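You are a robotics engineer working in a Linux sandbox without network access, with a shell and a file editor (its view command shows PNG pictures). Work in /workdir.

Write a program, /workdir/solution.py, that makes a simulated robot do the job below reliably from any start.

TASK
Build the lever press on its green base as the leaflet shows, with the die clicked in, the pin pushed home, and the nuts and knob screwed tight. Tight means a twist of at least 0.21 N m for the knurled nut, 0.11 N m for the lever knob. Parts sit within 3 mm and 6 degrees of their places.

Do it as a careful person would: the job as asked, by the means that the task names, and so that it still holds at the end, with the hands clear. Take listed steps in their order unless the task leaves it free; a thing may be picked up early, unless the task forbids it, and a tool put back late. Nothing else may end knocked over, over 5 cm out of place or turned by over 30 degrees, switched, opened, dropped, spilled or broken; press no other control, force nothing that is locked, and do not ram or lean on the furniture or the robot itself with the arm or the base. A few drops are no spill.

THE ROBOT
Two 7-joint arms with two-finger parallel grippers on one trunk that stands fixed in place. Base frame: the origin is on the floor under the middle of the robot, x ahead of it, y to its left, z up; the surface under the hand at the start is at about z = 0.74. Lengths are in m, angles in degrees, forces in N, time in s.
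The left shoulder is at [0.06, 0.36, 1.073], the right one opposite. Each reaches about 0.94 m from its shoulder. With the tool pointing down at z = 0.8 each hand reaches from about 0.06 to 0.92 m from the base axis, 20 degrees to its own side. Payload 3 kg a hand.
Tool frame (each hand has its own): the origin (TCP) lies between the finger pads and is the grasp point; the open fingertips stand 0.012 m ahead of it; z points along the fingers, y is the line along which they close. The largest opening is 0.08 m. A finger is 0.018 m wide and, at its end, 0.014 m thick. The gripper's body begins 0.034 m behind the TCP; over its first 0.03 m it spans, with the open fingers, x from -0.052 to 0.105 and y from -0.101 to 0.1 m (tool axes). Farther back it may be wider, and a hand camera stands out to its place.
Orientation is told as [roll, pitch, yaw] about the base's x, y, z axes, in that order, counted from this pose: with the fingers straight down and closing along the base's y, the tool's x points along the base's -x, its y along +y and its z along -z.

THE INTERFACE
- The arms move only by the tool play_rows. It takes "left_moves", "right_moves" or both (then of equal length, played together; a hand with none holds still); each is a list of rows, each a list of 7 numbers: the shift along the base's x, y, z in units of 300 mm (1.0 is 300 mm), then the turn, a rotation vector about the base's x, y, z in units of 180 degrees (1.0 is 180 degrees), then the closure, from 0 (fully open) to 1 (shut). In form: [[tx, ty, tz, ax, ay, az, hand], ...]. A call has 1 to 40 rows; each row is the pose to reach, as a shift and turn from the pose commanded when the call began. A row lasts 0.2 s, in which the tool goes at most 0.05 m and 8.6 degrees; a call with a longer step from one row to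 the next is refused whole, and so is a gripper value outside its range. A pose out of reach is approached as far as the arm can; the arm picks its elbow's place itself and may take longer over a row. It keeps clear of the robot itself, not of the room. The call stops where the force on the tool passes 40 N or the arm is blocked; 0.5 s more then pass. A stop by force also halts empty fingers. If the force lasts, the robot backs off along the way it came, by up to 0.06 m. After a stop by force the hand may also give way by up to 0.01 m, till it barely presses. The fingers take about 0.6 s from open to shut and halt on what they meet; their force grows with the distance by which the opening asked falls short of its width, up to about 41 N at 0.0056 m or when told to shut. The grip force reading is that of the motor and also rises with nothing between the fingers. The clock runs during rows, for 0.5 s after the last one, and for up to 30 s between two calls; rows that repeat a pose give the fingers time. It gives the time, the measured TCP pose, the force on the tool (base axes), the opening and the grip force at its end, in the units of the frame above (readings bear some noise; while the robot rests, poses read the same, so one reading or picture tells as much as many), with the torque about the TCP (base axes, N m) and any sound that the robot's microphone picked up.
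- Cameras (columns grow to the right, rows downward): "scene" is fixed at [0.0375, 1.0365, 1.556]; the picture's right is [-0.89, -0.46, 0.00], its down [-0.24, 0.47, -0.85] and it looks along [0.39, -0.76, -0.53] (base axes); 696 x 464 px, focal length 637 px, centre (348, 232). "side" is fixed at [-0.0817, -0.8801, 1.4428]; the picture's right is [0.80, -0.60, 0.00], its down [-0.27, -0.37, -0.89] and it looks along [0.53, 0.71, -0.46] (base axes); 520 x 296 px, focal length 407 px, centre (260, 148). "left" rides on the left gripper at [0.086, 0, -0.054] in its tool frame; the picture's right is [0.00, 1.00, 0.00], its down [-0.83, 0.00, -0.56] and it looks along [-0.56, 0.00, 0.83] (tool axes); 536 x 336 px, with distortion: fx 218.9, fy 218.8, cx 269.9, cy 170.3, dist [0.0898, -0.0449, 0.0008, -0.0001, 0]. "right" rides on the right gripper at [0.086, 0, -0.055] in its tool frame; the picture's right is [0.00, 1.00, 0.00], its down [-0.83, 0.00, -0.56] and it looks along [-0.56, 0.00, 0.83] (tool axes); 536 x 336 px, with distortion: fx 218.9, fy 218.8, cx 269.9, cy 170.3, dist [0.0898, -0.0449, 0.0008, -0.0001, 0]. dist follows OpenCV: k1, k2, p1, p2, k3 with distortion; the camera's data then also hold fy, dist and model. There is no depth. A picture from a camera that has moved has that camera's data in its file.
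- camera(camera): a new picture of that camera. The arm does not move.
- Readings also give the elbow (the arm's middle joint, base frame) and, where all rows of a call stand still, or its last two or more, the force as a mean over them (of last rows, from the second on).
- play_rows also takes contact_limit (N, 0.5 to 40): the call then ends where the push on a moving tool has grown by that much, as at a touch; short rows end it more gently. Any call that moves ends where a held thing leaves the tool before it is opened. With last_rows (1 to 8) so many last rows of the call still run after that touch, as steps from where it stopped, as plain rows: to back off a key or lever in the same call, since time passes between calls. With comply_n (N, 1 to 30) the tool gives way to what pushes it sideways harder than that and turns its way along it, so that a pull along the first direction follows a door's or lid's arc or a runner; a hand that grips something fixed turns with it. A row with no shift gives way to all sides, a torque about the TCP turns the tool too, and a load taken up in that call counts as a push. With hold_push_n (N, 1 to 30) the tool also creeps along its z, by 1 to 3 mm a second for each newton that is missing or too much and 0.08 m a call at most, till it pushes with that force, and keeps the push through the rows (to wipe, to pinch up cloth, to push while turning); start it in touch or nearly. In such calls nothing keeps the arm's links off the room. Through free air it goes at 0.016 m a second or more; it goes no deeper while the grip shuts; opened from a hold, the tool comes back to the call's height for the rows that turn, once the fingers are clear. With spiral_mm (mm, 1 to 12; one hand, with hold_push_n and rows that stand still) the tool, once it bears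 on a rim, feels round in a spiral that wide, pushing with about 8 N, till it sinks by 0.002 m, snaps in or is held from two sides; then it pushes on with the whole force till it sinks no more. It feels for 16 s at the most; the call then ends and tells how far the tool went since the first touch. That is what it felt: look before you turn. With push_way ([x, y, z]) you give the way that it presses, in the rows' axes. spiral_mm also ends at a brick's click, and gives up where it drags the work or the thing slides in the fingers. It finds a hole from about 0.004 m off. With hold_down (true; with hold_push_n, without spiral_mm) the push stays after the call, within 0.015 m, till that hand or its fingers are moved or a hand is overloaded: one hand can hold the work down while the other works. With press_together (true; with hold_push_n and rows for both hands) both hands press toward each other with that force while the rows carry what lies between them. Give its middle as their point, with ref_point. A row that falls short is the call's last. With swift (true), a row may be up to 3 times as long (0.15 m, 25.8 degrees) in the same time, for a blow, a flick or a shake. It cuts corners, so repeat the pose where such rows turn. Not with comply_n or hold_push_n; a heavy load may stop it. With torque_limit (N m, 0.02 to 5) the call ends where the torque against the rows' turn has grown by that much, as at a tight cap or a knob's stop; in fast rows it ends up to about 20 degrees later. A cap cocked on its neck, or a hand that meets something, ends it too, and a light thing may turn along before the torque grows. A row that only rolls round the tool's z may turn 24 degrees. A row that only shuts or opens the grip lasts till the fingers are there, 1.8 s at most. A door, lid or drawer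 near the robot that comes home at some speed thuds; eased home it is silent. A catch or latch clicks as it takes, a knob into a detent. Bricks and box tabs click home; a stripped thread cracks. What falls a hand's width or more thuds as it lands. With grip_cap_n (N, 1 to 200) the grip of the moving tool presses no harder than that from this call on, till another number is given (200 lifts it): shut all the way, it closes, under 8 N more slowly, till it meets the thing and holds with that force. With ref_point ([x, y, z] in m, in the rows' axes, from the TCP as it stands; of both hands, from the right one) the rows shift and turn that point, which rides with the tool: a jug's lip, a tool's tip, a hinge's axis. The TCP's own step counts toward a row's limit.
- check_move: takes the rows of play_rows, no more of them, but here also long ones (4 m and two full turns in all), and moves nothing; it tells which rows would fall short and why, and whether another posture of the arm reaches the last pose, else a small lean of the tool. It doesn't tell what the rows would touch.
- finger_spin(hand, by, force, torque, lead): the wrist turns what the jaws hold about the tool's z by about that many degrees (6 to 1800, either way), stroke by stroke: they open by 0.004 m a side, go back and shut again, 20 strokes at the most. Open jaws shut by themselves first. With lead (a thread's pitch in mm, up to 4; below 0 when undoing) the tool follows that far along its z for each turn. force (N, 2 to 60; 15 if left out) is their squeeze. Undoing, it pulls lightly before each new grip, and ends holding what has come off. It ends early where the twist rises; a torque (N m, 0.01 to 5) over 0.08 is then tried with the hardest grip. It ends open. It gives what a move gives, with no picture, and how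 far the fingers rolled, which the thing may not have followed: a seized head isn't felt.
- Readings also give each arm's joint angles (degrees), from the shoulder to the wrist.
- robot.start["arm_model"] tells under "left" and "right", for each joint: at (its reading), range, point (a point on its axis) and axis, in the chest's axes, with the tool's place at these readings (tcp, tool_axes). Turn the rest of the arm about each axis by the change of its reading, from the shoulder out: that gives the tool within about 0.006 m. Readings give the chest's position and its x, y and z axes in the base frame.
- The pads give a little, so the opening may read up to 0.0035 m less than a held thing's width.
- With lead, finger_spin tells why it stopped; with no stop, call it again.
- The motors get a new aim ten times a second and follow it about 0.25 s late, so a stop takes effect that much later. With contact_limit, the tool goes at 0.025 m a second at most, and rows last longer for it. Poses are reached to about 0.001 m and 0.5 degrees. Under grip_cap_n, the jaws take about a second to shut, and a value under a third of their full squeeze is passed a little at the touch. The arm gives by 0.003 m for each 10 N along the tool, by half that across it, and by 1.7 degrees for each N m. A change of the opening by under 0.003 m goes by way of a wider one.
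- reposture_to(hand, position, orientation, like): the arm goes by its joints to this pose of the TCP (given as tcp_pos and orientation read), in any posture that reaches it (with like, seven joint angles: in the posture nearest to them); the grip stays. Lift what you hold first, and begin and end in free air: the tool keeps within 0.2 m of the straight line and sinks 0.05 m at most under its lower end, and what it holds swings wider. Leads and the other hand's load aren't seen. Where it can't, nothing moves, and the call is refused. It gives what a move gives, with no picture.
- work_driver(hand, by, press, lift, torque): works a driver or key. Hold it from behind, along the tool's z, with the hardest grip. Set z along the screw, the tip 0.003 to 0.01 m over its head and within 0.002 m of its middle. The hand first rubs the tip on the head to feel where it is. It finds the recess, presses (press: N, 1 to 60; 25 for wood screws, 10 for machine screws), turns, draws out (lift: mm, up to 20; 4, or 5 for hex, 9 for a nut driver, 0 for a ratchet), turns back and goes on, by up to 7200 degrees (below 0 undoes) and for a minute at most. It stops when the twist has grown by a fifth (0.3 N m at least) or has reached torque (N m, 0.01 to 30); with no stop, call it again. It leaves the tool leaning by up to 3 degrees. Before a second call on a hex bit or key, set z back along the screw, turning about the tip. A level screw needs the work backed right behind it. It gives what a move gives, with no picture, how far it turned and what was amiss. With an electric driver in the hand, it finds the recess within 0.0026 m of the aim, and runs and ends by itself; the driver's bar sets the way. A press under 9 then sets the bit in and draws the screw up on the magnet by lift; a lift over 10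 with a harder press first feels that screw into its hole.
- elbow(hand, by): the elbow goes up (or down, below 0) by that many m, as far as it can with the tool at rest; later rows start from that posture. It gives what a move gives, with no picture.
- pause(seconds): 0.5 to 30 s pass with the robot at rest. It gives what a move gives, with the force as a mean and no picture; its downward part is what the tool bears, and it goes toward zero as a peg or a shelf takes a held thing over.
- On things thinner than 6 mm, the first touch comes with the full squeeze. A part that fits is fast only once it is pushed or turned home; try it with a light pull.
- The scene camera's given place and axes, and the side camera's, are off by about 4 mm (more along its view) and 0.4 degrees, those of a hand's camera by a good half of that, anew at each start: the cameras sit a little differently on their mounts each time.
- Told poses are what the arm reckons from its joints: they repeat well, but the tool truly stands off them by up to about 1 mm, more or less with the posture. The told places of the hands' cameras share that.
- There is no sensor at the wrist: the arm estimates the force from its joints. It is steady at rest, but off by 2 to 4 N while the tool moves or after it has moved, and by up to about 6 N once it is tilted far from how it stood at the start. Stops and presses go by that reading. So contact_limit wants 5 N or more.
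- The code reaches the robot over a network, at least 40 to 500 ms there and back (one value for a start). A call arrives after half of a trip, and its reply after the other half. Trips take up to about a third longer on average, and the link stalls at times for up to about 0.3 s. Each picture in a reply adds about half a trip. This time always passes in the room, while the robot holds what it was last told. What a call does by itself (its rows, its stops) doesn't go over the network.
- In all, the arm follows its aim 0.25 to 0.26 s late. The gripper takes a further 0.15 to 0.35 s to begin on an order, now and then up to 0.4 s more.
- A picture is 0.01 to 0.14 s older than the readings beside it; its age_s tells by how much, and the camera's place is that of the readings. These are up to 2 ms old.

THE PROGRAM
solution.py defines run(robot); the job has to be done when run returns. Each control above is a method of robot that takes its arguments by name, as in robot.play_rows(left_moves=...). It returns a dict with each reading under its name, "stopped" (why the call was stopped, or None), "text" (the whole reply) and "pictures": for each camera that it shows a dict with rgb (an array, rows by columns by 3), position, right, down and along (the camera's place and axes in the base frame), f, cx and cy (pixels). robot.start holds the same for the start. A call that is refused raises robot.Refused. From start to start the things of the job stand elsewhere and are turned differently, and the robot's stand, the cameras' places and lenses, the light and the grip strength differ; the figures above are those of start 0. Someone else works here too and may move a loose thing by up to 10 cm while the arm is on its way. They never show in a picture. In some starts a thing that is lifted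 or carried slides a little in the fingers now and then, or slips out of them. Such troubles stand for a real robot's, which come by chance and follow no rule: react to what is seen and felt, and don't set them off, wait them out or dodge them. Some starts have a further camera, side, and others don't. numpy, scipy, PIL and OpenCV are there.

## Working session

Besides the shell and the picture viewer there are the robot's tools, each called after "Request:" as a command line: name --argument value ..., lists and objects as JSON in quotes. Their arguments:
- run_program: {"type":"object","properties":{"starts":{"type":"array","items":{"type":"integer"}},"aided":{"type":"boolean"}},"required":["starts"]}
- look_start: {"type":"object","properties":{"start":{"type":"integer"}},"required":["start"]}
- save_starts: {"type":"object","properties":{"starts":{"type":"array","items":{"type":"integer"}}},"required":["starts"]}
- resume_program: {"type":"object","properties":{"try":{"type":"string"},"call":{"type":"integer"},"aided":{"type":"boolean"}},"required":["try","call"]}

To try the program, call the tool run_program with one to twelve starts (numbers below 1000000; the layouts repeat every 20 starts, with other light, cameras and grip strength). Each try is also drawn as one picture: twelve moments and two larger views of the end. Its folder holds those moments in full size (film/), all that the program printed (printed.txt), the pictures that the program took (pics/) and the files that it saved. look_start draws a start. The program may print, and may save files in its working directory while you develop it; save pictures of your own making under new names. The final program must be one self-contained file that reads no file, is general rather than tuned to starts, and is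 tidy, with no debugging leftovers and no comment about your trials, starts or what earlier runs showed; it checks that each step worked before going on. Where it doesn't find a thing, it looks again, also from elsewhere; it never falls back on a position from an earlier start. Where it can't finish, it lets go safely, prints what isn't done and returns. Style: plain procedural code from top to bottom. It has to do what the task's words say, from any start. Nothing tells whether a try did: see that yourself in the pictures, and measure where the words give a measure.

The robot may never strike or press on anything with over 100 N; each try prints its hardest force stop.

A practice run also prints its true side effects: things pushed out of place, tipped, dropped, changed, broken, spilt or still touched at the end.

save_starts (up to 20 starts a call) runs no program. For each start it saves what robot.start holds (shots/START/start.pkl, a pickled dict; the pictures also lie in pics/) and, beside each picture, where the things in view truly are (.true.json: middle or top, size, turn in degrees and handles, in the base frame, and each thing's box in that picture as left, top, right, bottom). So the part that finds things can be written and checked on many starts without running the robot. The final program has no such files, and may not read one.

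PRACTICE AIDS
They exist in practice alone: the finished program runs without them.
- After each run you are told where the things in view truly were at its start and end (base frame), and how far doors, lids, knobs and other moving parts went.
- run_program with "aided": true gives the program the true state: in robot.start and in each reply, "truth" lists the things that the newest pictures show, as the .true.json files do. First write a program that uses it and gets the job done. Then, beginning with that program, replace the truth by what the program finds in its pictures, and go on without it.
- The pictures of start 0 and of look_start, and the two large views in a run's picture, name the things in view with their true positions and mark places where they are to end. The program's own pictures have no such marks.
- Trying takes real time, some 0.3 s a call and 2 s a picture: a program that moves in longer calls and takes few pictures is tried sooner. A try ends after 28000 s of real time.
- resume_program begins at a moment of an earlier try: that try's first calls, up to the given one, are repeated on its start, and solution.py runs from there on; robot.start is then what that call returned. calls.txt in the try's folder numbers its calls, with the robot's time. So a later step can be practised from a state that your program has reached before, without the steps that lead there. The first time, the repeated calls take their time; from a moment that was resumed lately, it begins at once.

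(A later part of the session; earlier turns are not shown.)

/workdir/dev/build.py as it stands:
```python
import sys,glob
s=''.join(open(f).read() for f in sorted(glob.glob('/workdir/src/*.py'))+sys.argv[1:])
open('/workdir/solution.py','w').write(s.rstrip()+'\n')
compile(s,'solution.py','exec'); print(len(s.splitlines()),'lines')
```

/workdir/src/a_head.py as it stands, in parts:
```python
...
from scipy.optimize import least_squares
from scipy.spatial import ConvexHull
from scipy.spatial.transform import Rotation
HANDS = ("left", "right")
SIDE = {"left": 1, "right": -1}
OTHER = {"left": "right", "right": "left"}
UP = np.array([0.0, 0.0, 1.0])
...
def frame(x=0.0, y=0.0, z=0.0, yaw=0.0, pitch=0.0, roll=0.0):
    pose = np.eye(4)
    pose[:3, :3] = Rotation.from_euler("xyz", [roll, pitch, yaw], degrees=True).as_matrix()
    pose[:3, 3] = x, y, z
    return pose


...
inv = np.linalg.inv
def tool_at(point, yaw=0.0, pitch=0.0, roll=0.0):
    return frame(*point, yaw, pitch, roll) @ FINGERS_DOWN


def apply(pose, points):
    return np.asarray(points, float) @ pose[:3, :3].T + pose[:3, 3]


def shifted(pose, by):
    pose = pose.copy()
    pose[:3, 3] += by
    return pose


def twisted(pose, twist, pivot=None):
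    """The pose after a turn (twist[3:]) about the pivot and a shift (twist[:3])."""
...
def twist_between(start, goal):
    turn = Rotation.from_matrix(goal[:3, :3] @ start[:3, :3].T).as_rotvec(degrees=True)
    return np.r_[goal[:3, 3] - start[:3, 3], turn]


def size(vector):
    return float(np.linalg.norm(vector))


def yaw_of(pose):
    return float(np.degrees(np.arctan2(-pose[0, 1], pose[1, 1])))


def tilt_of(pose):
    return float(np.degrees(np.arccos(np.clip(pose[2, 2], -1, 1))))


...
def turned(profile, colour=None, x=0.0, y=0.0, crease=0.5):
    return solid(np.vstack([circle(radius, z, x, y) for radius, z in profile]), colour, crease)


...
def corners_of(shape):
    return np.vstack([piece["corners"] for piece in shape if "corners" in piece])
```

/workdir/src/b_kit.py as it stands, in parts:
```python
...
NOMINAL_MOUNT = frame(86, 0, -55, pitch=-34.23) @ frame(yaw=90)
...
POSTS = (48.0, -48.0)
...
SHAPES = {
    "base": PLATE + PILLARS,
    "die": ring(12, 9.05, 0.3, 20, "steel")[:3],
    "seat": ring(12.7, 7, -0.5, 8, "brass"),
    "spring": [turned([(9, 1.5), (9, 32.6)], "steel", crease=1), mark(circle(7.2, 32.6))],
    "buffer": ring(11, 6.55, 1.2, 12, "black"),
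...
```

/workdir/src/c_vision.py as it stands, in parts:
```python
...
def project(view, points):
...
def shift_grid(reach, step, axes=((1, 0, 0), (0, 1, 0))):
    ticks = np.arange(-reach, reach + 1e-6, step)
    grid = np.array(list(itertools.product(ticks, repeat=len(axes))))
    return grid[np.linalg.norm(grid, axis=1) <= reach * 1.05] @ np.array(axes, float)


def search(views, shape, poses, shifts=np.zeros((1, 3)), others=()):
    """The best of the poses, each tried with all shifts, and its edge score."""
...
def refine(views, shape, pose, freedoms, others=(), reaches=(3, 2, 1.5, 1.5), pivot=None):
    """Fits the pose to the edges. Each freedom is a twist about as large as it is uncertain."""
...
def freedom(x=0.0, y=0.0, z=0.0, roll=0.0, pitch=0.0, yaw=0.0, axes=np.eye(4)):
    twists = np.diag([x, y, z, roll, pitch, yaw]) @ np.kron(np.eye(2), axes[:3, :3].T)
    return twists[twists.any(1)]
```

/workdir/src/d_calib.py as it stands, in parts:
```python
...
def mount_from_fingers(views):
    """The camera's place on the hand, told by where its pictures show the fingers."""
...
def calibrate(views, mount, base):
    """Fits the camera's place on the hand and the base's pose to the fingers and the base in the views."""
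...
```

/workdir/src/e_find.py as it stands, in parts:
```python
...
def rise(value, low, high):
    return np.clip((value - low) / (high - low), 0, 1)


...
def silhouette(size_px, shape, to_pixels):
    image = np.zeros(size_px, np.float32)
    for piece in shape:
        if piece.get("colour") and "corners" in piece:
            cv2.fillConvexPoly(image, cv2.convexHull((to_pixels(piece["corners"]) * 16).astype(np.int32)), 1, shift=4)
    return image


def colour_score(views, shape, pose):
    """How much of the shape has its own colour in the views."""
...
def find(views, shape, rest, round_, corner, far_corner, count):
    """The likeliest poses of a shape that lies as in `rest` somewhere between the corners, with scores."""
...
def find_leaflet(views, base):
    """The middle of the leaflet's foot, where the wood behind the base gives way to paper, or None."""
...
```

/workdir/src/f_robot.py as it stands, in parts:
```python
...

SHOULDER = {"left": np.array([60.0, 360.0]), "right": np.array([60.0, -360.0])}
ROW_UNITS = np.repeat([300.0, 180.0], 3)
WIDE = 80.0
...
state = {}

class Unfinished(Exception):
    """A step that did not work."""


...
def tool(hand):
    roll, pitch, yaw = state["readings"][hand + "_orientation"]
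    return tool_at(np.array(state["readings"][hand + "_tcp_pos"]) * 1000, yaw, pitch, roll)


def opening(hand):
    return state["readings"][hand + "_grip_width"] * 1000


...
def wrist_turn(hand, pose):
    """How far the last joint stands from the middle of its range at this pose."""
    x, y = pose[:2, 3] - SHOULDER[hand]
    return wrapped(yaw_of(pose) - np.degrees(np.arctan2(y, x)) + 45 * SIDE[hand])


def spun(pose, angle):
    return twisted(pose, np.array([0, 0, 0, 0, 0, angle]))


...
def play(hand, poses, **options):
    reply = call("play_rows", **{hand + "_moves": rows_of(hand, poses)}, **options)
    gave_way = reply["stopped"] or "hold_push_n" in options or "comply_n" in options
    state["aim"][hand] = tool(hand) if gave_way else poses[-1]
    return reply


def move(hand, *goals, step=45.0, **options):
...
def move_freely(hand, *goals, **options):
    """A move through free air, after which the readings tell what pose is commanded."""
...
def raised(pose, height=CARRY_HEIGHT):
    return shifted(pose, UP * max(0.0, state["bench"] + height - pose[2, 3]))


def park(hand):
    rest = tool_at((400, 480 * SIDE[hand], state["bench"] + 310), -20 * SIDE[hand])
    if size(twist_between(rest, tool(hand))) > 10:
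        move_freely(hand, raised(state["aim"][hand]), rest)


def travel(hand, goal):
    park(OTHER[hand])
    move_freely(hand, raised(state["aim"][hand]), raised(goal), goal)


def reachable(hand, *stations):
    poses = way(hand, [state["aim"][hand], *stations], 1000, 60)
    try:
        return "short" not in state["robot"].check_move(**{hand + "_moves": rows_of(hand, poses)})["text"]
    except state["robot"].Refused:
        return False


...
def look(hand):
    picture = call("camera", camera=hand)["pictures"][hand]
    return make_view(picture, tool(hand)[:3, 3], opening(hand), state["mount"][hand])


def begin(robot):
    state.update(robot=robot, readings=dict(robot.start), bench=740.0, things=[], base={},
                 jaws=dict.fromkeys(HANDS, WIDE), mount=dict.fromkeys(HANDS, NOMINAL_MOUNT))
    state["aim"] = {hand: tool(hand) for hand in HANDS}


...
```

View /workdir/v/a.png

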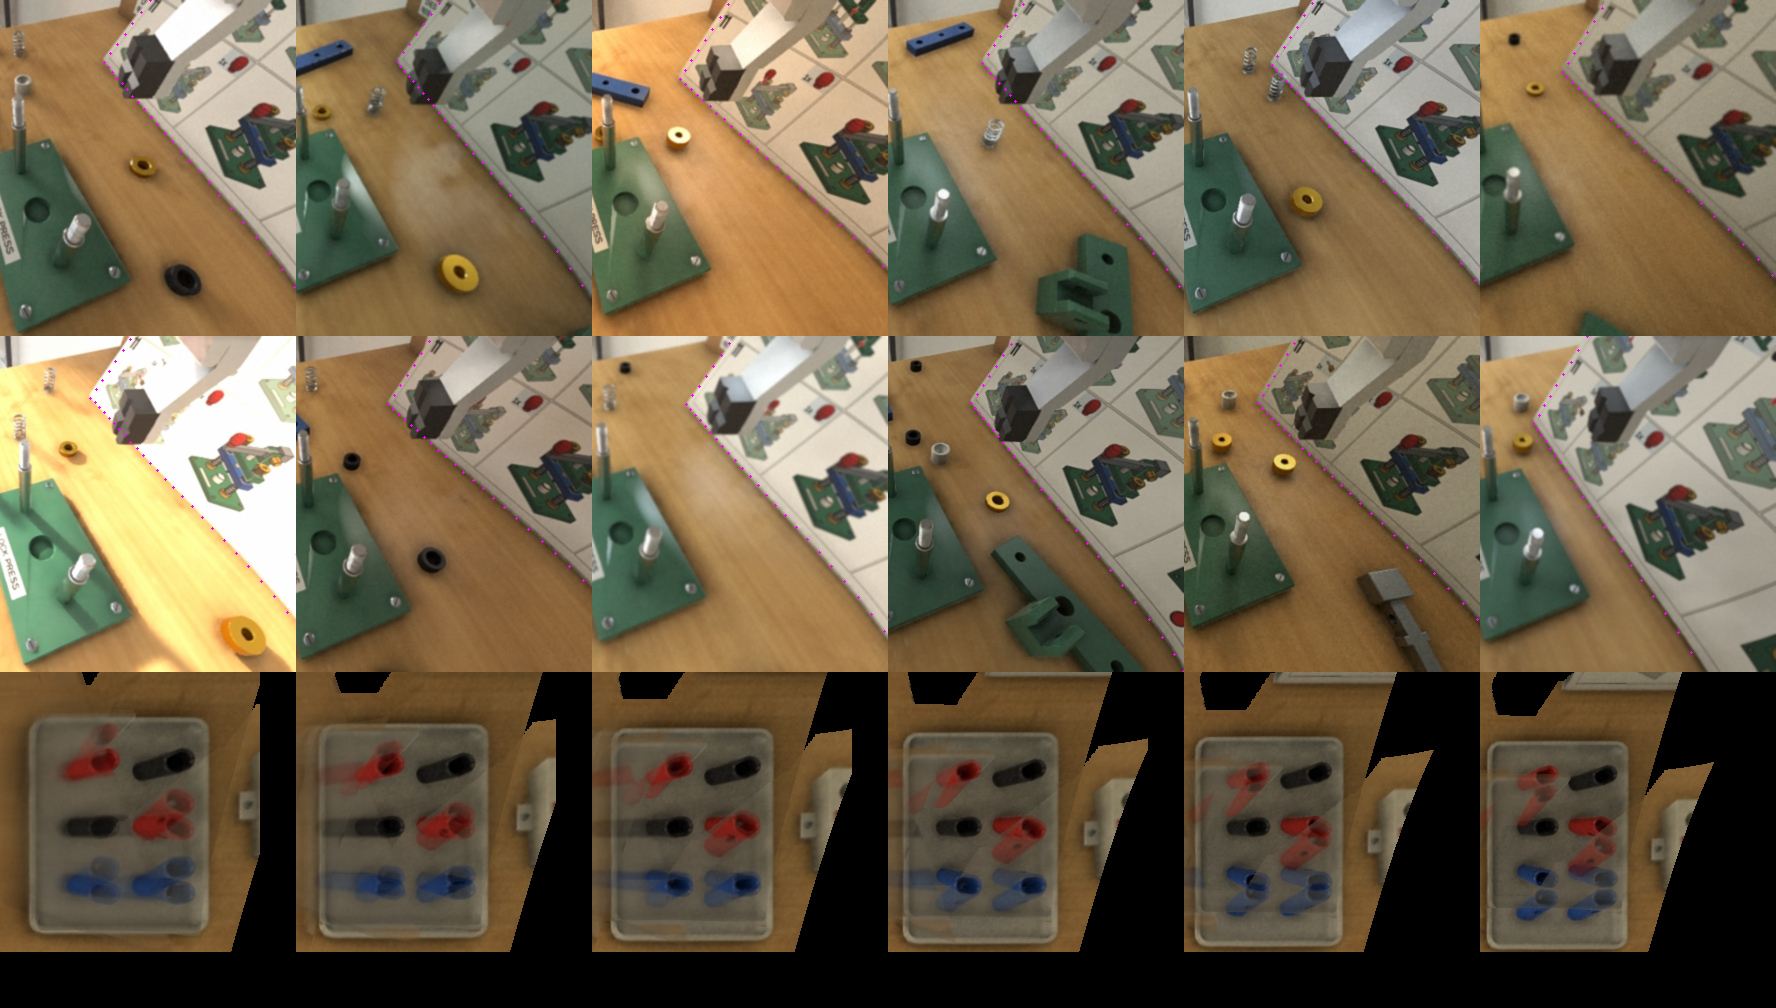

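```bash
cd /workdir
cat >> src/b_kit.py <<'EOF'
STANDS = {"washer": [turned([(20, -18), (20, -11)]), turned([(6, -11), (6, 7)])],
          "punch": [turned([(27, -6), (27, 22)])]}
ROUND = ("die", "seat", "spring", "buffer", "washer", "nut", "punch", "knob")
# How each part lies when it is ready to be taken: its height over the bench.
READY = dict.fromkeys(SHAPES, 0.0) | {"washer": 18.0, "punch": 6.0}
# Where the TCP holds a part, the tool's yaw and the width between the pads. The first grip is for fitting it.
GRIPS = {
    "die": [((0, 0, 21), 0, 24)], "seat": [((0, 0, 13), 0, 25.4)], "spring": [((0, 0, 26), 0, 18)],
    "buffer": [((0, 0, 13.5), 0, 22)], "washer": [((0, 0, 7), 0, 21.7)], "nut": [((0, 0, 17), 0, 27.4)],
    "punch": [((0, 0, 54), 0, 14)], "knob": [((0, 0, 23), 0, 30)],
    "bar": [((0, y, 15), 90, 32) for y in (0, 22, -22)],
    "bridge": [((34, 0, 40), 0, 28), ((0, 27, 19), 90, 32), ((0, -27, 19), 90, 32)],
    "lever": [((x, 0, 13.5), 0, 12) for x in (12, -10, 45)],
    "pin": [((0, -2, 13), 90, 16)],
}
# The leaflet's steps: the part, its place on the base, the heights of its foot where it enters and where
# it is let go, and the thing that guides it.
STEPS = ([("die", frame(0, 0, 8), 14, 8, "base")]
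         + [("seat", frame(0, y, 14), 108, 66, "base") for y in POSTS]
         + [("spring", frame(0, y, 22), 108, 53, "base") for y in POSTS]
         + [("bar", frame(0, 0, 56), 108, 58, "base")]
         + [("buffer", frame(0, y, 70), 108, 71.5, "base") for y in POSTS]
         + [("punch", frame(0, 0, 46), 70, 47, "bar"), ("bridge", frame(0, 0, 83), 114, 83.5, "base")]
         + [("washer", frame(0, y, 97), 108, 104, "base") for y in POSTS]
         + [("nut", frame(0, y, 102), 109, 109, "base") for y in POSTS]
         + [("lever", frame(-11, 0, 114.3), 133, 115, "bridge"), ("pin", frame(34, -24, 114.3), 114.3, 114.3, "bridge"),
            ("knob", frame(-83, 0, 127), 134, 133, "bridge")])
# The pitch of a thread and the twist to which it is tightened (N m).
THREADS = {"nut": (1.25, 0.36), "knob": (1.0, 0.3)}


EOF
python - <<'EOF'
s=open('/workdir/src/b_kit.py').read()
s=s.replace('}\n\n\nSTANDS','}\nSTANDS')
open('/workdir/src/b_kit.py','w').write(s)
s=open('/workdir/src/f_robot.py').read()
s=s.replace('''SHOULDER = {"left": np.array([60.0, 360.0]), "right": np.array([60.0, -360.0])}''','''SHOULDER = {"left": np.array([60.0, 360.0, 1073.0]), "right": np.array([60.0, -360.0, 1073.0])}''')
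s=s.replace("x, y = pose[:2, 3] - SHOULDER[hand]","x, y, _ = pose[:3, 3] - SHOULDER[hand]")
s=s.replace('''def spun(''','''def stretch(hand, pose):
    """The distance from the shoulder to the wrist at this pose."""
    shoulder = apply(inv(pose), SHOULDER[hand])
    return float(np.hypot(size(shoulder[:2]) - 88, shoulder[2] + 207))


def spun(''')
s=s.replace('class Unfinished','class Mishap').replace('Unfinished','Mishap').replace('"""A step that did not work."""','"""Something did not go as it should."""')
s=s[:s.index('def begin')]
open('/workdir/src/f_robot.py','w').write(s)
EOF
cat > src/g_plan.py <<'EOF'
# ---------------------------------------------------------------- choosing hands and grips

# The hand above its fingers, as boxes in the tool frame: x from, x to, half width, lower end.
HAND_BOXES = [(-21, 21, 102, -34), (-26, 26, 103, -50), (-32, 32, 104, -76), (66, 106, 16, -35),
              (20, 70, 9, -55), (-53, -20, 11, -45), (-50, 50, 50, -100)]
FINGERTIP = 12.3


def points_of(shape, pose):
    points = apply(pose, np.vstack([piece["edges"][:, :3] for piece in shape if "corners" in piece]))
    return points[np.unique((points / 3).round(), axis=0, return_index=True)[1]]


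def scenery(but=None):
    """The shapes and poses of all known things."""
    return [(SHAPES[thing["kind"]], thing["pose"]) for thing in state["things"] if thing is not but]


def obstacles(but=None):
    points = [points_of(*item) for item in scenery(but) + state["stands"]]
    points.append(apply(state["base"], list(itertools.product(range(-45, 46, 6), range(-78, 79, 6), [14]))))
    if state["leaflet"] is not None:
        sheet = list(itertools.product([-3], range(-220, 221, 8), range(0, 310, 6)))
        points.append(apply(state["leaflet"] @ frame(pitch=28), sheet))
    return np.vstack(points)


def gaps(pose, width, points):
    """The room round each part of the hand, on its way in along its own axis."""
    x, y, z = apply(inv(pose), points[np.abs(points[:, :2] - pose[:2, 3]).max(1) < 190]).T
    y = np.abs(y)
    boxes = [(low, high, -half, half, end) for low, high, half, end in HAND_BOXES]
    boxes += [(-10, 10, width / 2, width / 2 + thick, end) for thick, end in ((15, FINGERTIP), (21, -7), (28, -15))]
    return np.array([np.maximum.reduce([x0 - x, x - x1, y0 - y, y - y1, z - end]).min(initial=99)
                     for x0, x1, y0, y1, end in boxes])


def over_bench(pose, width):
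    """The pose, raised as far as the fingertips need."""
    tips = apply(pose, list(itertools.product((-9, 9), (-width / 2 - 14, width / 2 + 14), [FINGERTIP])))
    return shifted(pose, UP * max(0.0, state["bench"] + 0.7 - tips[:, 2].min()))


def awkwardness(hand, pose, width, points):
    length, turn = stretch(hand, pose), abs(wrist_turn(hand, pose))
    corners = apply(pose, [(x, y, end) for *xs, half, end in HAND_BOXES for x in xs for y in (half, -half)])
    if length > 704 or turn > 158 or corners[:, 2].min() < state["bench"] + 5:
        return np.inf
    room = gaps(pose, width, points)
    if room.min() < -0.5:
        return np.inf
    behind = apply(inv(state["base"]), corners)[:, 0].max()
    return ((turn / 110) ** 2 + (yaw_of(pose) / 150) ** 2 + 2 * rise(length, 660, 704) + 4 * rise(length, 260, 160)
            + (3 * rise(room, 16, 0) ** 2 + 4 * rise(room, 3, 0)).sum() + 4 * rise(behind, 210, 280))


def likenesses(kind, pose):
    """The poses in which the part looks the same."""
    if kind in ROUND and abs(pose[2, 2]) > 0.9:
        return [pose @ frame(yaw=yaw) for yaw in np.arange(2, 360, 6)]
    return [pose, pose @ frame(yaw=180)] if kind == "bar" else [pose]


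def grips_of(kind, pitches=(0,), rolls=(0,), count=1):
    grips = []
    for (k, (point, yaw, width)), flip, pitch, roll in itertools.product(
            enumerate(GRIPS[kind][:count]), (0, 180), pitches, rolls):
        grips.append({"square": tool_at(point, yaw + flip, pitch), "pose": tool_at(point, yaw + flip, pitch, roll),
                      "width": width, "cost": 2.0 * bool(k) + min(abs(pitch), 20) / 4 + abs(roll) / 1.5})
    return grips


def transfers(kind, pose, targets, grips, points):
    """The ways to bring a part from the pose to one of the targets (pose, cost), the easiest first."""
    ways = []
    for hand, grip in itertools.product(HANDS, grips):
        width = grip["width"]
        picks = [over_bench(like @ grip["pose"], width + 13) for like in likenesses(kind, pose)]
        picks = sorted(((awkwardness(hand, pick, width + 13, points)
                         + sum(6 * rise(size(twist_between(pick, bad)), 30, 10) for bad in state["blocked"]), pick)
                        for pick in picks), key=first)
        if picks[0][0] == np.inf:
            continue
        puts = sorted(((awkwardness(hand, over_bench(target @ grip["square"], width + 6), width + 6, points) + cost,
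                        target) for target, cost in targets), key=first)
        for (pick_cost, pick), (put_cost, target) in itertools.product(picks[:19:6], puts[:1]):
            ways.append({"cost": grip["cost"] + pick_cost + put_cost, "hand": hand, "grip": grip, "pick": pick,
                         "target": target})
    return sorted((item for item in ways if item["cost"] < np.inf), key=lambda item: item["cost"])


def first(pair):
    return pair[0]


def backed_off(pose, distance):
    return pose @ frame(z=-distance)


def first_in_reach(ways):
    for item in ways[:25]:
        pick, put = item["pick"], item["target"] @ item["grip"]["square"]
        park(OTHER[item["hand"]])
        if reachable(item["hand"], raised(state["aim"][item["hand"]]), raised(pick), backed_off(pick, 90), pick,
                     raised(pick), raised(put), put):
            return item
    return None


def free_spots(kind, points, near, count):
    """Places on the bench with room for the part and the fingers, the nearest first."""
    radius = np.linalg.norm(corners_of(SHAPES[kind])[:, :2], axis=1).max()
    low, high = state["worktop"].min(0), state["worktop"].max(0)
    grid = np.array(list(itertools.product(*(np.arange(a, b, 12.0) for a, b in zip(low, high)))))
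    sides = ConvexHull(state["worktop"]).equations
    inset = -(grid @ sides[:, :2].T + sides[:, 2]).max(1)
    room = np.minimum(KDTree(points[:, :2]).query(grid)[0] - radius, np.where(inset > radius / 2, 99, -99))
    cost = np.linalg.norm(grid - near[:2], axis=1) + 250 * rise(room, 45, 10) + 1e6 * (room < -radius / 2)
    spots = []
    while len(spots) < count and cost.min() < 1e6:
        spots.append(grid[cost.argmin()])
        cost[np.linalg.norm(grid - spots[-1], axis=1) < 50] = 1e6
    return spots


def bench_poses(kind, rest, points, near, count=6):
    """Free poses on the bench for a part that lies as in `rest`."""
    tree = KDTree(points[:, :2])
    body = points_of(SHAPES[kind], rest)
    yaws = [0] if kind in ROUND and abs(rest[2, 2]) > 0.9 else range(0, 360, 30)
    poses = [frame(x, y, state["bench"], yaw) for x, y in free_spots(kind, points, near, count) for yaw in yaws]
    return [pose @ rest for pose in poses if tree.query(apply(pose, body)[:, :2])[0].min() > 12]


EOF
cat > src/h_survey.py <<'EOF'
# ---------------------------------------------------------------- looking round

def facing(point, distance, yaw=0.0, pitch=0.0):
    """The tool pose from which the camera sees the point in the clear part of its picture."""
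    return tool_at(point, yaw, pitch) @ frame(0.45 * distance - 86, 0, 55 - 0.893 * distance)


def look_from(hand, poses):
    """Views from the poses, each brought within the arm's reach."""
    views = []
    state["jaws"][hand] = WIDE
    for pose in poses:
        for _ in range(4):
            outward = (pose[:3, 3] - SHOULDER[hand]) * [1, 1, 0]
            length = stretch(hand, pose)
            pose = shifted(pose, outward / size(outward) * (np.clip(length, 240, 690) - length))
        while state["things"] and gaps(pose, WIDE, obstacles()).min() < 15 and pose[2, 3] < state["bench"] + 330:
            pose = shifted(pose, UP * 15)
        park(OTHER[hand])
        if reachable(hand, raised(state["aim"][hand]), raised(pose), pose):
            travel(hand, pose)
            views.append(look(hand))
    return views


def remounted(hand, views, mount):
    state["mount"][hand] = mount
    return [dict(view, pose=view["tool"] @ mount) for view in views]


def find_base():
    """The base's rough pose, seen from high up."""
    bench, views = state["bench"], []
    for x, y in ((550, 150), (430, 60), (650, 250), (450, 400)):
        for hand in HANDS:
            seen = look_from(hand, [tool_at((x, y * SIDE[hand], bench + 310), 0, 15)])
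            views += remounted(hand, seen, mount_from_fingers(seen)) if seen else []
        found = find(views, SHAPES["base"], frame(z=bench), False, (200, -550), (950, 550), 3)
        score, base = max(found, key=first, default=(0, None))
        if score > 0.5:
            return base
    raise Mishap("the green base was not found")


def sweep(hand, base, rows=(-205, -110, -15), columns=(100, 300), yaw=0.0):
    """Views from above of the bench on this hand's side of the base."""
    spots = [(x, y * SIDE[hand]) for k, y in enumerate(columns) for x in rows[::(-1) ** k]]
    return look_from(hand, [tool_at(base[:3, 3] + (x, y, 260), yaw, 20) @ frame(-86, 0, 55) for x, y in spots])


def get_to_know_bench():
    """Finds the base, calibrates both cameras on it, and finds the leaflet and the parts."""
    base, views, places = find_base(), [], []
    for hand in ("right", "left"):
        seen = look_from(hand, [facing(apply(base, (0, 0, 20)), 230, yaw, pitch)
                                for yaw, pitch in ((0, 22), (0, 0), (0, -25), (-65, 0), (65, 0))])
        if len(seen) < 3:
            raise Mishap(f"the {hand} hand cannot look at the base")
        seen = remounted(hand, seen, mount_from_fingers(seen))
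        base = search(seen, SHAPES["base"], [base, base @ frame(yaw=180)], shift_grid(12, 1.5))[0]
        base = refine(seen, SHAPES["base"], base, freedom(3, 3, 3, yaw=2))[0]
        mount, base = calibrate(seen, state["mount"][hand], base)
        places.append(base)
        views += remounted(hand, seen, mount) + sweep(hand, base)
    base = twisted(places[0], twist_between(*places) / 2)
    state.update(base=base, bench=base[2, 3], leaflet=find_leaflet(views, base),
                 things=[{"kind": "base", "pose": base, "fitted": True}])
    spot_parts(views)
    state["worktop"] = np.vstack([apply(pose, corners_of(shape))[:, :2] for shape, pose in scenery()])


def missing(kind):
    return sum(step[0] == kind for step in STEPS) - sum(thing["kind"] == kind for thing in state["things"])


def overlaps(shape, pose):
    """Whether a shape at this pose would be where a known thing is."""
    middles = apply(pose, [piece["corners"].mean(0) for piece in shape if "corners" in piece])
    for other, place in scenery():
        for piece in (piece for piece in other if "planes" in piece):
            local = apply(inv(place), middles)
            if (local @ piece["planes"][:, :3].T + piece["planes"][:, 3]).max(1).min() < 1:
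                return True
        if other is not SHAPES["base"] and size(place[:2, 3] - pose[:2, 3]) < 15 > abs(place[2, 3] - pose[2, 3]) - 10:
            return True
    return False


def spot_parts(views):
    """Adds the missing parts that the views show to the known things, the clearest first."""
    middle, found = state["base"][:2, 3], []
    for kind in (kind for kind in GRIPS if missing(kind)):
        shape = SHAPES[kind][:2] if kind == "punch" else SHAPES[kind]
        found += [(score, kind, pose) for score, pose in
                  find(views, shape, frame(z=state["bench"] + READY[kind]), kind in ROUND,
                       middle - (300, 440), middle + (260, 420), 14 if kind in ROUND else 4)]
    for score, kind, pose in sorted(found, key=first, reverse=True):
        if score > 0.42 and missing(kind) and not overlaps(SHAPES[kind], pose):
            state["things"].append({"kind": kind, "pose": pose, "fitted": False})
            if kind in STANDS:
                state["stands"].append((STANDS[kind], pose))


def forget(thing):
    state["things"] = [other for other in state["things"] if other is not thing]
    state["last seen"] = thing["pose"][:3, 3]


def loose(kind):
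    return [thing for thing in state["things"] if thing["kind"] == kind and not thing["fitted"]]


def look_for(kind):
    """Looks for what is missing: first round the place where a part was last seen, then all over the bench."""
    near = state.pop("last seen", None)
    if near is not None:
        hand = min(HANDS, key=lambda hand: size(near - SHOULDER[hand]))
        spot_parts(look_from(hand, [tool_at((near[0] + x, near[1] + y, state["bench"] + 265), 0, 20) @ frame(-86, 0, 55)
                                    for x, y in ((-90, -60), (-90, 60), (20, 60), (20, -60))]))
    for rows, columns, yaw in (((-205, -110, -15), (100, 300), 0), ((-240, -150, -60, 30), (30, 190, 350), 25)):
        if not loose(kind):
            spot_parts([view for hand in HANDS for view in sweep(hand, state["base"], rows, columns, -yaw * SIDE[hand])])


EOF
cat > src/i_handle.py <<'EOF'
# ---------------------------------------------------------------- taking and carrying

def fit_on_bench(views, thing, reach):
    """Corrects a loose part's pose from close views; a part that the newest does not show is forgotten."""
    kind, pose = thing["kind"], thing["pose"]
    shape = SHAPES[kind][:2] if kind == "punch" else SHAPES[kind]
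    turns = [0] if len(likenesses(kind, pose)) > 2 else [-reach / 2, 0, reach / 2]
    others = [item for item in scenery(thing) if size(item[1][:2, 3] - pose[:2, 3]) < 190]
    pose = search(views, shape, [spun(pose, turn) for turn in turns], shift_grid(reach, 0.5), others)[0]
    pose = refine(views, shape, pose, freedom(2, 2, 0.3, yaw=len(turns) - 1), others)[0]
    if search(views[-1:], shape, [pose], others=others)[1] < 0.28:
        forget(thing)
        raise Mishap(f"the {kind} is not where it was seen")
    thing["pose"] = pose


def fit_in_hand(view, kind, held):
    """The pose of the held part in the tool frame, fitted near `held`, and its score."""
    twists = freedom(1, 0.5, 1, pitch=2, yaw=0 if kind in ROUND else 1, axes=view["tool"])
    pose, score = refine([view], SHAPES[kind], view["tool"] @ held, twists, pivot=view["tool"][:3, 3])
    return inv(view["tool"]) @ pose, score


def take(thing, plan):
    """Looks closely at the part, grips it and lifts it."""
    hand, grip, kind = plan["hand"], plan["grip"], thing["kind"]
    thing["pose"] = min(likenesses(kind, thing["pose"]),
                        key=lambda pose: size(twist_between(pose @ grip["pose"], plan["pick"])))
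    state["jaws"][hand] = grip["width"] + 13
    top = apply(thing["pose"], corners_of(SHAPES[kind]))[:, 2].max() - plan["pick"][2, 3]
    travel(hand, backed_off(plan["pick"], top + 100))
    views = [look(hand)]
    fit_on_bench(views, thing, 7)
    move_freely(hand, backed_off(thing["pose"] @ grip["pose"], top + 28))
    views.append(look(hand))
    fit_on_bench(views, thing, 2)
    pick = over_bench(thing["pose"] @ grip["pose"], state["jaws"][hand])
    move(hand, pick, contact_limit=8)
    if size(twist_between(pick, tool(hand))[:3]) > 2.5:
        state["blocked"].append(pick)
        raise Mishap(f"the hand met something on its way to the {kind}")
    jaws(hand, 0)
    if not -4 < opening(hand) - grip["width"] < 2:
        state["blocked"].append(pick)
        jaws(hand, grip["width"] + 13)
        raise Mishap(f"the grip on the {kind} has the wrong width")
    views.append(look(hand))
    shape = SHAPES[kind][:2] if kind == "punch" else SHAPES[kind]
    pose = refine(views, shape, thing["pose"], freedom(1, 1, 0.4), reaches=(2, 1.5))[0]
    offset = inv(tool(hand)) @ pose @ grip["square"]
    held = frame(offset[0, 3], 0, offset[2, 3], pitch=twist_between(np.eye(4), offset)[4]) @ inv(grip["square"])
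    state["load"] = {"hand": hand, "thing": thing, "grip": grip, "held": held, "width": opening(hand),
                     "seen": fit_in_hand(views[-1], kind, held)}
    move_freely(hand, shifted(state["aim"][hand], UP * 32), step=10)


def has_slid(view):
    """Compares the held part with how it sat when it was gripped, and notes how it sits now."""
    load = state["load"]
    kind, (before, clearness) = load["thing"]["kind"], load["seen"]
    if opening(load["hand"]) < 2:
        raise Mishap(f"the {kind} slipped out of the fingers")
    now, score = fit_in_hand(view, kind, before)
    poses = [view["tool"] @ frame(pitch=pitch) @ before for pitch in range(-40, 41, 4)]
    pose = search([view], SHAPES[kind], poses, shift_grid(12, 0.75, view["tool"][:3, [0, 2]].T))[0]
    other, other_score = fit_in_hand(view, kind, inv(view["tool"]) @ pose)
    if other_score > score + 0.06:
        now, score = other, other_score
    corners = corners_of(SHAPES[kind])
    moved = np.diff([project(view, apply(view["tool"] @ pose, corners)) for pose in (before, now)], axis=0)
    load["moved"] = np.sqrt((moved ** 2).sum(-1).mean()), score, now
    if load["moved"][0] < 1.5:
        if kind not in ROUND:
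            load["held"] = frame(yaw=twist_between(load["held"], now)[5]) @ load["held"]
        return False
    load.update(held=now, seen=(now, score))
    return True


def let_go(room=6.0):
    load = state.pop("load")
    hand = load["hand"]
    load["thing"]["pose"] = tool(hand) @ load["held"]
    jaws(hand, load["grip"]["width"] + room)
    move_freely(hand, backed_off(state["aim"][hand], 45), step=15)


def put_down(target):
    """Sets the held part down on the bench."""
    load = state["load"]
    hand, thing, width = load["hand"], load["thing"], load["grip"]["width"]
    travel(hand, shifted(target @ inv(load["held"]), UP * 30))
    has_slid(look(hand))
    goal = over_bench(target @ inv(load["held"]), width + 8)
    move_freely(hand, shifted(goal, UP * 12))
    move(hand, shifted(goal, -UP), step=1.2, contact_limit=6)
    let_go(8)
    thing["pose"] = target


EOF
cat > src/j_fit.py <<'EOF'
# ---------------------------------------------------------------- fitting the parts

PIN_LEAN = 12.0


def touched(reply):
    if "left the tool" in (reply["stopped"] or ""):
        raise Mishap("the part slipped out of the fingers")
    return bool(reply["stopped"])


def targets_of(kind, place, height):
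    """The poses in which the part may be let go, each with a cost."""
    pose = state["base"] @ shifted(place, UP * (height - place[2, 3]))
    if kind == "pin":
        return [(pose @ frame(0, -10, 7, pitch=PIN_LEAN) @ frame(z=-7), 0.0)]
    return [(like, 0.0) for like in likenesses(kind, pose)]


def line_up(entry, guide):
    """Brings the held part to the entry pose as this hand sees the guide. Gives that pose."""
    load = state["load"]
    hand, kind = load["hand"], load["thing"]["kind"]
    guide = next(thing for thing in state["things"] if thing["kind"] == guide)
    travel(hand, shifted(entry @ inv(load["held"]), UP * 45))
    views = []
    for height in (45, 8):
        move_freely(hand, shifted(entry @ inv(load["held"]), UP * height))
        views.append(look(hand))
        if has_slid(views[-1]) and kind != "punch":
            raise Mishap(f"the {kind} slid in the fingers")
        cover = silhouette(views[-1]["mask"].shape, [dict(piece, colour=True) for piece in SHAPES[kind]],
                           lambda corners: project(views[-1], apply(tool(hand) @ load["held"], corners)))
        views[-1]["mask"] *= 1 - cv2.dilate(cover, np.ones((7, 7)))
    others = [(SHAPES[thing["kind"]], thing["pose"]) for thing in state["things"]
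              if thing["fitted"] and thing is not guide]
    seen, score = refine(views, SHAPES[guide["kind"]], guide["pose"], freedom(1, 1, 0.5, yaw=0.2), others)
    correction = seen @ inv(guide["pose"])
    if score > 0.35 and size(twist_between(entry, correction @ entry)) < 4:
        entry = correction @ entry
    move_freely(hand, entry @ inv(load["held"]))
    return entry


def slide_in(goal, direction, slack):
    """Moves the held part along the direction to the goal, feeling for the opening where it meets a rim."""
    hand, kind = state["load"]["hand"], state["load"]["thing"]["kind"]
    goal = goal @ inv(state["load"]["held"])

    def left():
        return (goal[:3, 3] - tool(hand)[:3, 3]) @ direction

    for attempt in range(5):
        stopped = touched(move(hand, goal, step=1.5, contact_limit=6 + 2 * min(attempt, 2)))
        if left() < slack:
            return
        if attempt or not stopped:
            touched(play(hand, [state["aim"][hand]] * 2, hold_push_n=8, spiral_mm=3, push_way=list(direction)))
            if left() < slack:
                return
            goal = shifted(goal, tool(hand)[:3, 3] + direction * left() - goal[:3, 3])
    raise Mishap(f"the {kind} did not go in")


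def press(direction, newtons):
    """Pushes the held part home and eases off again. Gives where it got."""
    hand = state["load"]["hand"]
    before = state["aim"][hand]
    touched(play(hand, [before] * 8, hold_push_n=newtons, push_way=list(direction)))
    return tool(hand) @ state["load"]["held"]


def turn_about(hand, axis, angle, sink=0.0, step=20.0, **options):
    """Turns the tool clockwise, as seen from above, about the upright axis through a point."""
    start = shifted(state["aim"][hand], -UP * sink)
    count = int(abs(angle) / step) + 1
    poses = [twisted(start, np.array([0, 0, 0, 0, 0, -angle * k / count]), axis) for k in range(count + 1)]
    return play(hand, poses, **options)


def start_thread(entry):
    """Sets the held part on its stud and turns it until it holds against a light pull."""
    load = state["load"]
    hand, kind = load["hand"], load["thing"]["kind"]
    for aside in ((0, 0), (0, 0), (1, 0), (-1, 0), (0, 1), (0, -1)):
        start = shifted(entry, (*aside, 0))
        turn_about(hand, start[:3, 3], wrist_turn(hand, tool(hand)) - 100, step=8)
        start = spun(start, yaw_of(state["aim"][hand] @ load["held"]) - yaw_of(start))
        move_freely(hand, start @ inv(load["held"]))
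        touched(move(hand, shifted(start, -UP * 11) @ inv(load["held"]), step=0.7, contact_limit=5))
        touched(turn_about(hand, start[:3, 3], 200, sink=0.8, step=8))
        if touched(move(hand, shifted(state["aim"][hand], UP * (5 if kind == "nut" else 14)), step=0.7, contact_limit=7)):
            return
    raise Mishap(f"the {kind} did not take to its thread")


def screw_tight(place):
    """Turns the started part down stroke by stroke, until its twist stops two strokes running."""
    load = state.pop("load")
    hand, kind, width = load["hand"], load["thing"]["kind"], load["grip"]["width"]
    pitch, twist = THREADS[kind]
    load["thing"].update(pose=place, fitted=True)
    turned_by, stops = 200.0, 0
    for _ in range(18):
        jaws(hand, width + 5.5)
        height = GRIPS[kind][0][0][2] + 1 + max(0.0, 5.5 - (turned_by + 100) / 360) * pitch
        level = tool_at(place[:3, 3] + UP * height, yaw_of(tool(hand)))
        move_freely(hand, level)
        if stops == 2:
            move_freely(hand, backed_off(level, 45))
            return
        turn_about(hand, level[:3, 3], wrist_turn(hand, level) - 100)
        jaws(hand, 0)
        reply = turn_about(hand, level[:3, 3], 200 if stops == 0 else 110, step=20 if stops == 0 else 3, torque_limit=twist)
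        turned_by += 100 - wrist_turn(hand, tool(hand))
        stops = stops + 1 if "torque" in (reply["stopped"] or "") else 0
    jaws(hand, width + 5.5)
    raise Mishap(f"the {kind} did not get tight")


def fit_part(step, target):
    """Carries the held part to the press and fits it."""
    kind, place, entry_height, release_height, guide = step
    thing = state["load"]["thing"]
    if kind == "pin":
        entry = line_up(target @ frame(y=-27), guide)
        slide_in(entry @ frame(y=38), entry[:3, 1], 3)
        press(entry[:3, 1], 12)
    else:
        depth = entry_height + 4 - release_height
        entry = line_up(shifted(target, UP * depth), guide)
        if kind in THREADS:
            start_thread(entry)
            screw_tight(shifted(entry, UP * (place[2, 3] - entry_height - 4)))
            return
        slide_in(shifted(entry, -UP * depth), -UP, 4 if kind == "die" else 2.2)
        if kind == "die":
            press(-UP, 20)
    let_go()


def sits_in_place(hand, thing, place):
    """Looks at the press from the front, and from either side if need be, for the part in its place."""
    kind, place = thing["kind"], state["base"] @ place
    shape, views = SHAPES[kind], []
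    thing["pose"] = place
    others = [(SHAPES[other["kind"]], other["pose"]) for other in state["things"]
              if other["fitted"] and other is not thing]
    for yaw, pitch in ((0, -25), (-40 * SIDE[hand], -15), (35 * SIDE[hand], -10)):
        views += look_from(hand, [facing(apply(place, corners_of(shape).mean(0)), 180, yaw, pitch + 25 * (kind == "pin"))])
        twists = freedom(0.3, 0.3, 0.5) if kind in ROUND else freedom(0.5, 0.5, 0.5, pitch=3 * (kind == "bridge"), yaw=0.5)
        pose = search(views, shape, [place @ frame(pitch=lean) for lean in ((0, 3, 6) if kind == "bridge" else (0,))], others=others)[0]
        pose, score = refine(views, shape, pose, twists, others)
        state["check"] = score, twist_between(place, pose), colour_score(views, shape, pose)
        if score > 0.3 and size(twist_between(place, pose)[:3]) < 2.5:
            return True
    return False


def choose_transfer(step):
    """The part for this step and how to move it: to the press, or else to where that can be done from."""
    kind, place, _, release_height, _ = step
    targets = targets_of(kind, place, release_height)
    leaning = grips_of(kind, (0, 6, -6, 12, -12, 20, -20), (0,) if kind in ROUND else (0, 5, -5), 3)
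    ways = []
    for thing in loose(kind):
        ways += [dict(item, thing=thing) for item in transfers(kind, thing["pose"], targets, grips_of(kind), obstacles(thing))]
    plan = first_in_reach(sorted(ways, key=lambda item: item["cost"]))
    if plan:
        return dict(plan, final=True)
    for thing in loose(kind):
        points = obstacles(thing)
        stops = []
        for pose in bench_poses(kind, np.eye(4), points, apply(state["base"], (-120, 0, 0)), 8):
            onward = transfers(kind, pose, targets[::2] if len(targets) > 2 else targets, grips_of(kind), points)
            if onward:
                stops += [(like, onward[0]["cost"]) for like in likenesses(kind, pose)[::5 if kind in ROUND else 1]]
        plan = first_in_reach(transfers(kind, thing["pose"], stops, leaning, points))
        if plan:
            return dict(plan, thing=thing, final=False)
    forget(loose(kind)[0])
    raise Mishap(f"no hand can get at the {kind}")


def recover():
    """After a mishap: gets the hands clear, sets down what is still held and forgets what was lost."""
    load = state.get("load")
    if load and opening(load["hand"]) < 2:
        load["thing"]["pose"] = tool(load["hand"])
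        forget(state.pop("load")["thing"])
    for hand in HANDS:
        move(hand, raised(state["aim"][hand]))
    if "load" in state:
        hand, thing = load["hand"], load["thing"]
        points = obstacles(thing)
        poses = [like for pose in bench_poses(thing["kind"], np.eye(4), points, apply(state["base"], (-120, 60 * SIDE[hand], 0)))
                 for like in likenesses(thing["kind"], pose)]
        put_down(min(poses, key=lambda pose: awkwardness(hand, pose @ inv(load["held"]), load["width"] + 13, points)))


def do_step(step):
    kind, place = step[:2]
    trouble = None
    for _ in range(10):
        try:
            if trouble:
                recover()
            trouble = None
            look_for(kind)
            if not loose(kind):
                return f"the {kind} was not found"
            plan = choose_transfer(step)
            thing = plan["thing"]
            take(thing, plan)
            if not plan["final"]:
                put_down(plan["target"])
                continue
            fit_part(step, plan["target"])
            if sits_in_place(plan["hand"], thing, place):
                thing["fitted"] = True
                return None
            forget(thing)
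            raise Mishap(f"the {kind} is not seen in its place")
        except Mishap as mishap:
            trouble = str(mishap)
            print("Trying again:", trouble)
    return trouble or f"the {kind} could not be brought to the press"


def run(robot):
    state.update(robot=robot, readings=dict(robot.start), bench=740.0, things=[], stands=[], blocked=[],
                 jaws=dict.fromkeys(HANDS, WIDE), mount=dict.fromkeys(HANDS, NOMINAL_MOUNT))
    state["aim"] = {hand: tool(hand) for hand in HANDS}
    get_to_know_bench()
    for done, step in enumerate(STEPS):
        trouble = do_step(step)
        if trouble:
            print(f"Stopped: {trouble}. Not fitted:", ", ".join(step[0] for step in STEPS[done:]))
            break
    else:
        print("The press is built.")
    for hand in HANDS:
        park(hand)
EOF
sed -i 's/from scipy.spatial import ConvexHull/from scipy.spatial import ConvexHull, KDTree/' src/a_head.py
cat > dev/log.py <<'EOF'


# ======== development logging (not part of the final program)
import pickle, time, builtins, traceback, os
np.set_printoptions(precision=1,suppress=True,linewidth=200)
LOG=open('log.txt','w'); NC=[0]; TR={}
def log(*a): builtins.print(f'#{NC[0]}',*a,file=LOG,flush=True)
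def print(*a): log('PRINT',*a); builtins.print(f'#{NC[0]}',*[str(x)[:70] for x in a])
def rel(p): return np.r_[p[:3,3]-state['base'][:3,3],yaw_of(p),tilt_of(p)] if 'base' in state else p[:3,3]
def tr(k): return [(np.array(t['centre'])*1000-state['base'][:3,3]).round().tolist()+[t['yaw'],t['tilt']] for t in TR.get('now',[]) if t['name'].endswith(k)]
class Spy:
    def __init__(s,r): s.r=r; s.start=r.start; s.Refused=r.Refused
    def __getattr__(s,c):
        def f(**a):
            NC[0]+=1
            try: r=getattr(s.r,c)(**a)
            except s.Refused as e: log('REFUSED',c,e); raise
            if c=='camera' and 'truth' in r: TR['now']=r['truth']
            if c=='check_move' and 'short' in r['text']: log('check',r['text'][-150:])
            if c=='play_rows':
                h='left' if 'left_moves' in a else 'right'; o={k:v for k,v in a.items() if 'moves' not in k and k!='push_way'}
                x=[l[:100] for l in r['text'].split('\n') if not l.startswith(('left_','right_','chest','t:','left joints','right joints'))]
                if o or x: log('  play',h[0],len(a[h+'_moves']),o,'t',r['t'],np.array(r[h+'_tcp_pos'])*1000-(state['base'][:3,3] if 'base' in state else 0),r[h+'_orientation'],'F',r[h+'_ft_force'],'Mz',r[h+'_moment'][2],'w',round(r[h+'_grip_width']*1000,1),r[h+'_gripper_force'],*x)
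                if any('heard' in l and 'snap' not in l for l in x): print(*x)
            return r
        return f
def wrap(name,after=None,before=None):
    g=globals()[name]
    def f(*a,**k):
        if before: before(*a,**k)
        t=time.time(); r=g(*a,**k)
        if after: after(r,time.time()-t,*a,**k)
        return r
    globals()[name]=f
def _view(r,t,picture,tcp,op,mount):
    d={k:v for k,v in picture.items() if k!='rgb'}; d.update(png=cv2.imencode('.png',picture['rgb'])[1],tcp_mm=tcp,opening=op,mount=mount,truth=TR.get('now'),
        load={k:v for k,v in state.get('load',{}).items()},things=state['things'],base=state.get('base'))
    pickle.dump(d,open(f'v{NC[0]:04d}.pkl','wb'))
def dump(tag,**k): pickle.dump(dict({a:b for a,b in state.items() if a not in('robot','readings')},**k),open(f's{NC[0]:04d}_{tag}.pkl','wb'))
wrap('make_view',_view)
wrap('spot_parts',lambda r,t,*a,**k: log('spot',round(t),'s',[(x['kind'],*rel(x['pose']).round().astype(int).tolist()) for x in state['things'][TR['n']:]],'missing',[k for k in GRIPS if missing(k)]),lambda *a,**k: TR.update(n=len(state['things'])))
wrap('get_to_know_bench',lambda r,t: log('base',state['base'][:3,3],round(yaw_of(state['base']),2),'leaflet',None if state['leaflet'] is None else rel(state['leaflet'])))
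wrap('choose_transfer',lambda r,t,step: log('PLAN',step[0],r['hand'],'final' if r['final'] else 'RELAY','cost',round(r['cost'],1),'pick',rel(r['pick']),'put',rel(r['target']@r['grip']['square']),round(t,1),'s'))
wrap('take',lambda r,t,thing,plan: log('  took',twist_between(np.eye(4),state['load']['held']@plan['grip']['square']),'seen',twist_between(state['load']['held'],state['load']['seen'][0]),round(state['load']['seen'][1],2),'w',round(state['load']['width'],1),tr(thing['kind'])))
wrap('has_slid',lambda r,t,v: log('  SLID' if r else '  held','px %.1f score %.2f'%state['load']['moved'][:2],twist_between(np.eye(4),state['load']['moved'][2]@inv(TR['b'])),'w',round(v['opening'],1),'believed',apply(v['tool']@state['load']['held'],(corners_of(SHAPES[state['load']['thing']['kind']]).max(0)+corners_of(SHAPES[state['load']['thing']['kind']]).min(0))/2)-state['base'][:3,3],tr(state['load']['thing']['kind'])),lambda v: TR.update(b=state['load']['seen'][0]))
wrap('line_up',lambda r,t,e,g: log('  lineup',twist_between(e,r)))
wrap('sits_in_place',lambda r,t,h,th,p: log('  CHECK',th['kind'],r,round(state['check'][0],2),state['check'][1],round(state['check'][2],2),tr(th['kind'])))
wrap('do_step',None,lambda step: dump(step[0],step=[k for k,s in enumerate(STEPS) if s is step][0]))
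_run=run
def run(robot):
    try: _run(Spy(robot))
    except Exception: log(traceback.format_exc()); builtins.print(traceback.format_exc()[-400:])
EOF
python dev/build.py dev/log.py
```

```text
1311 lines
```

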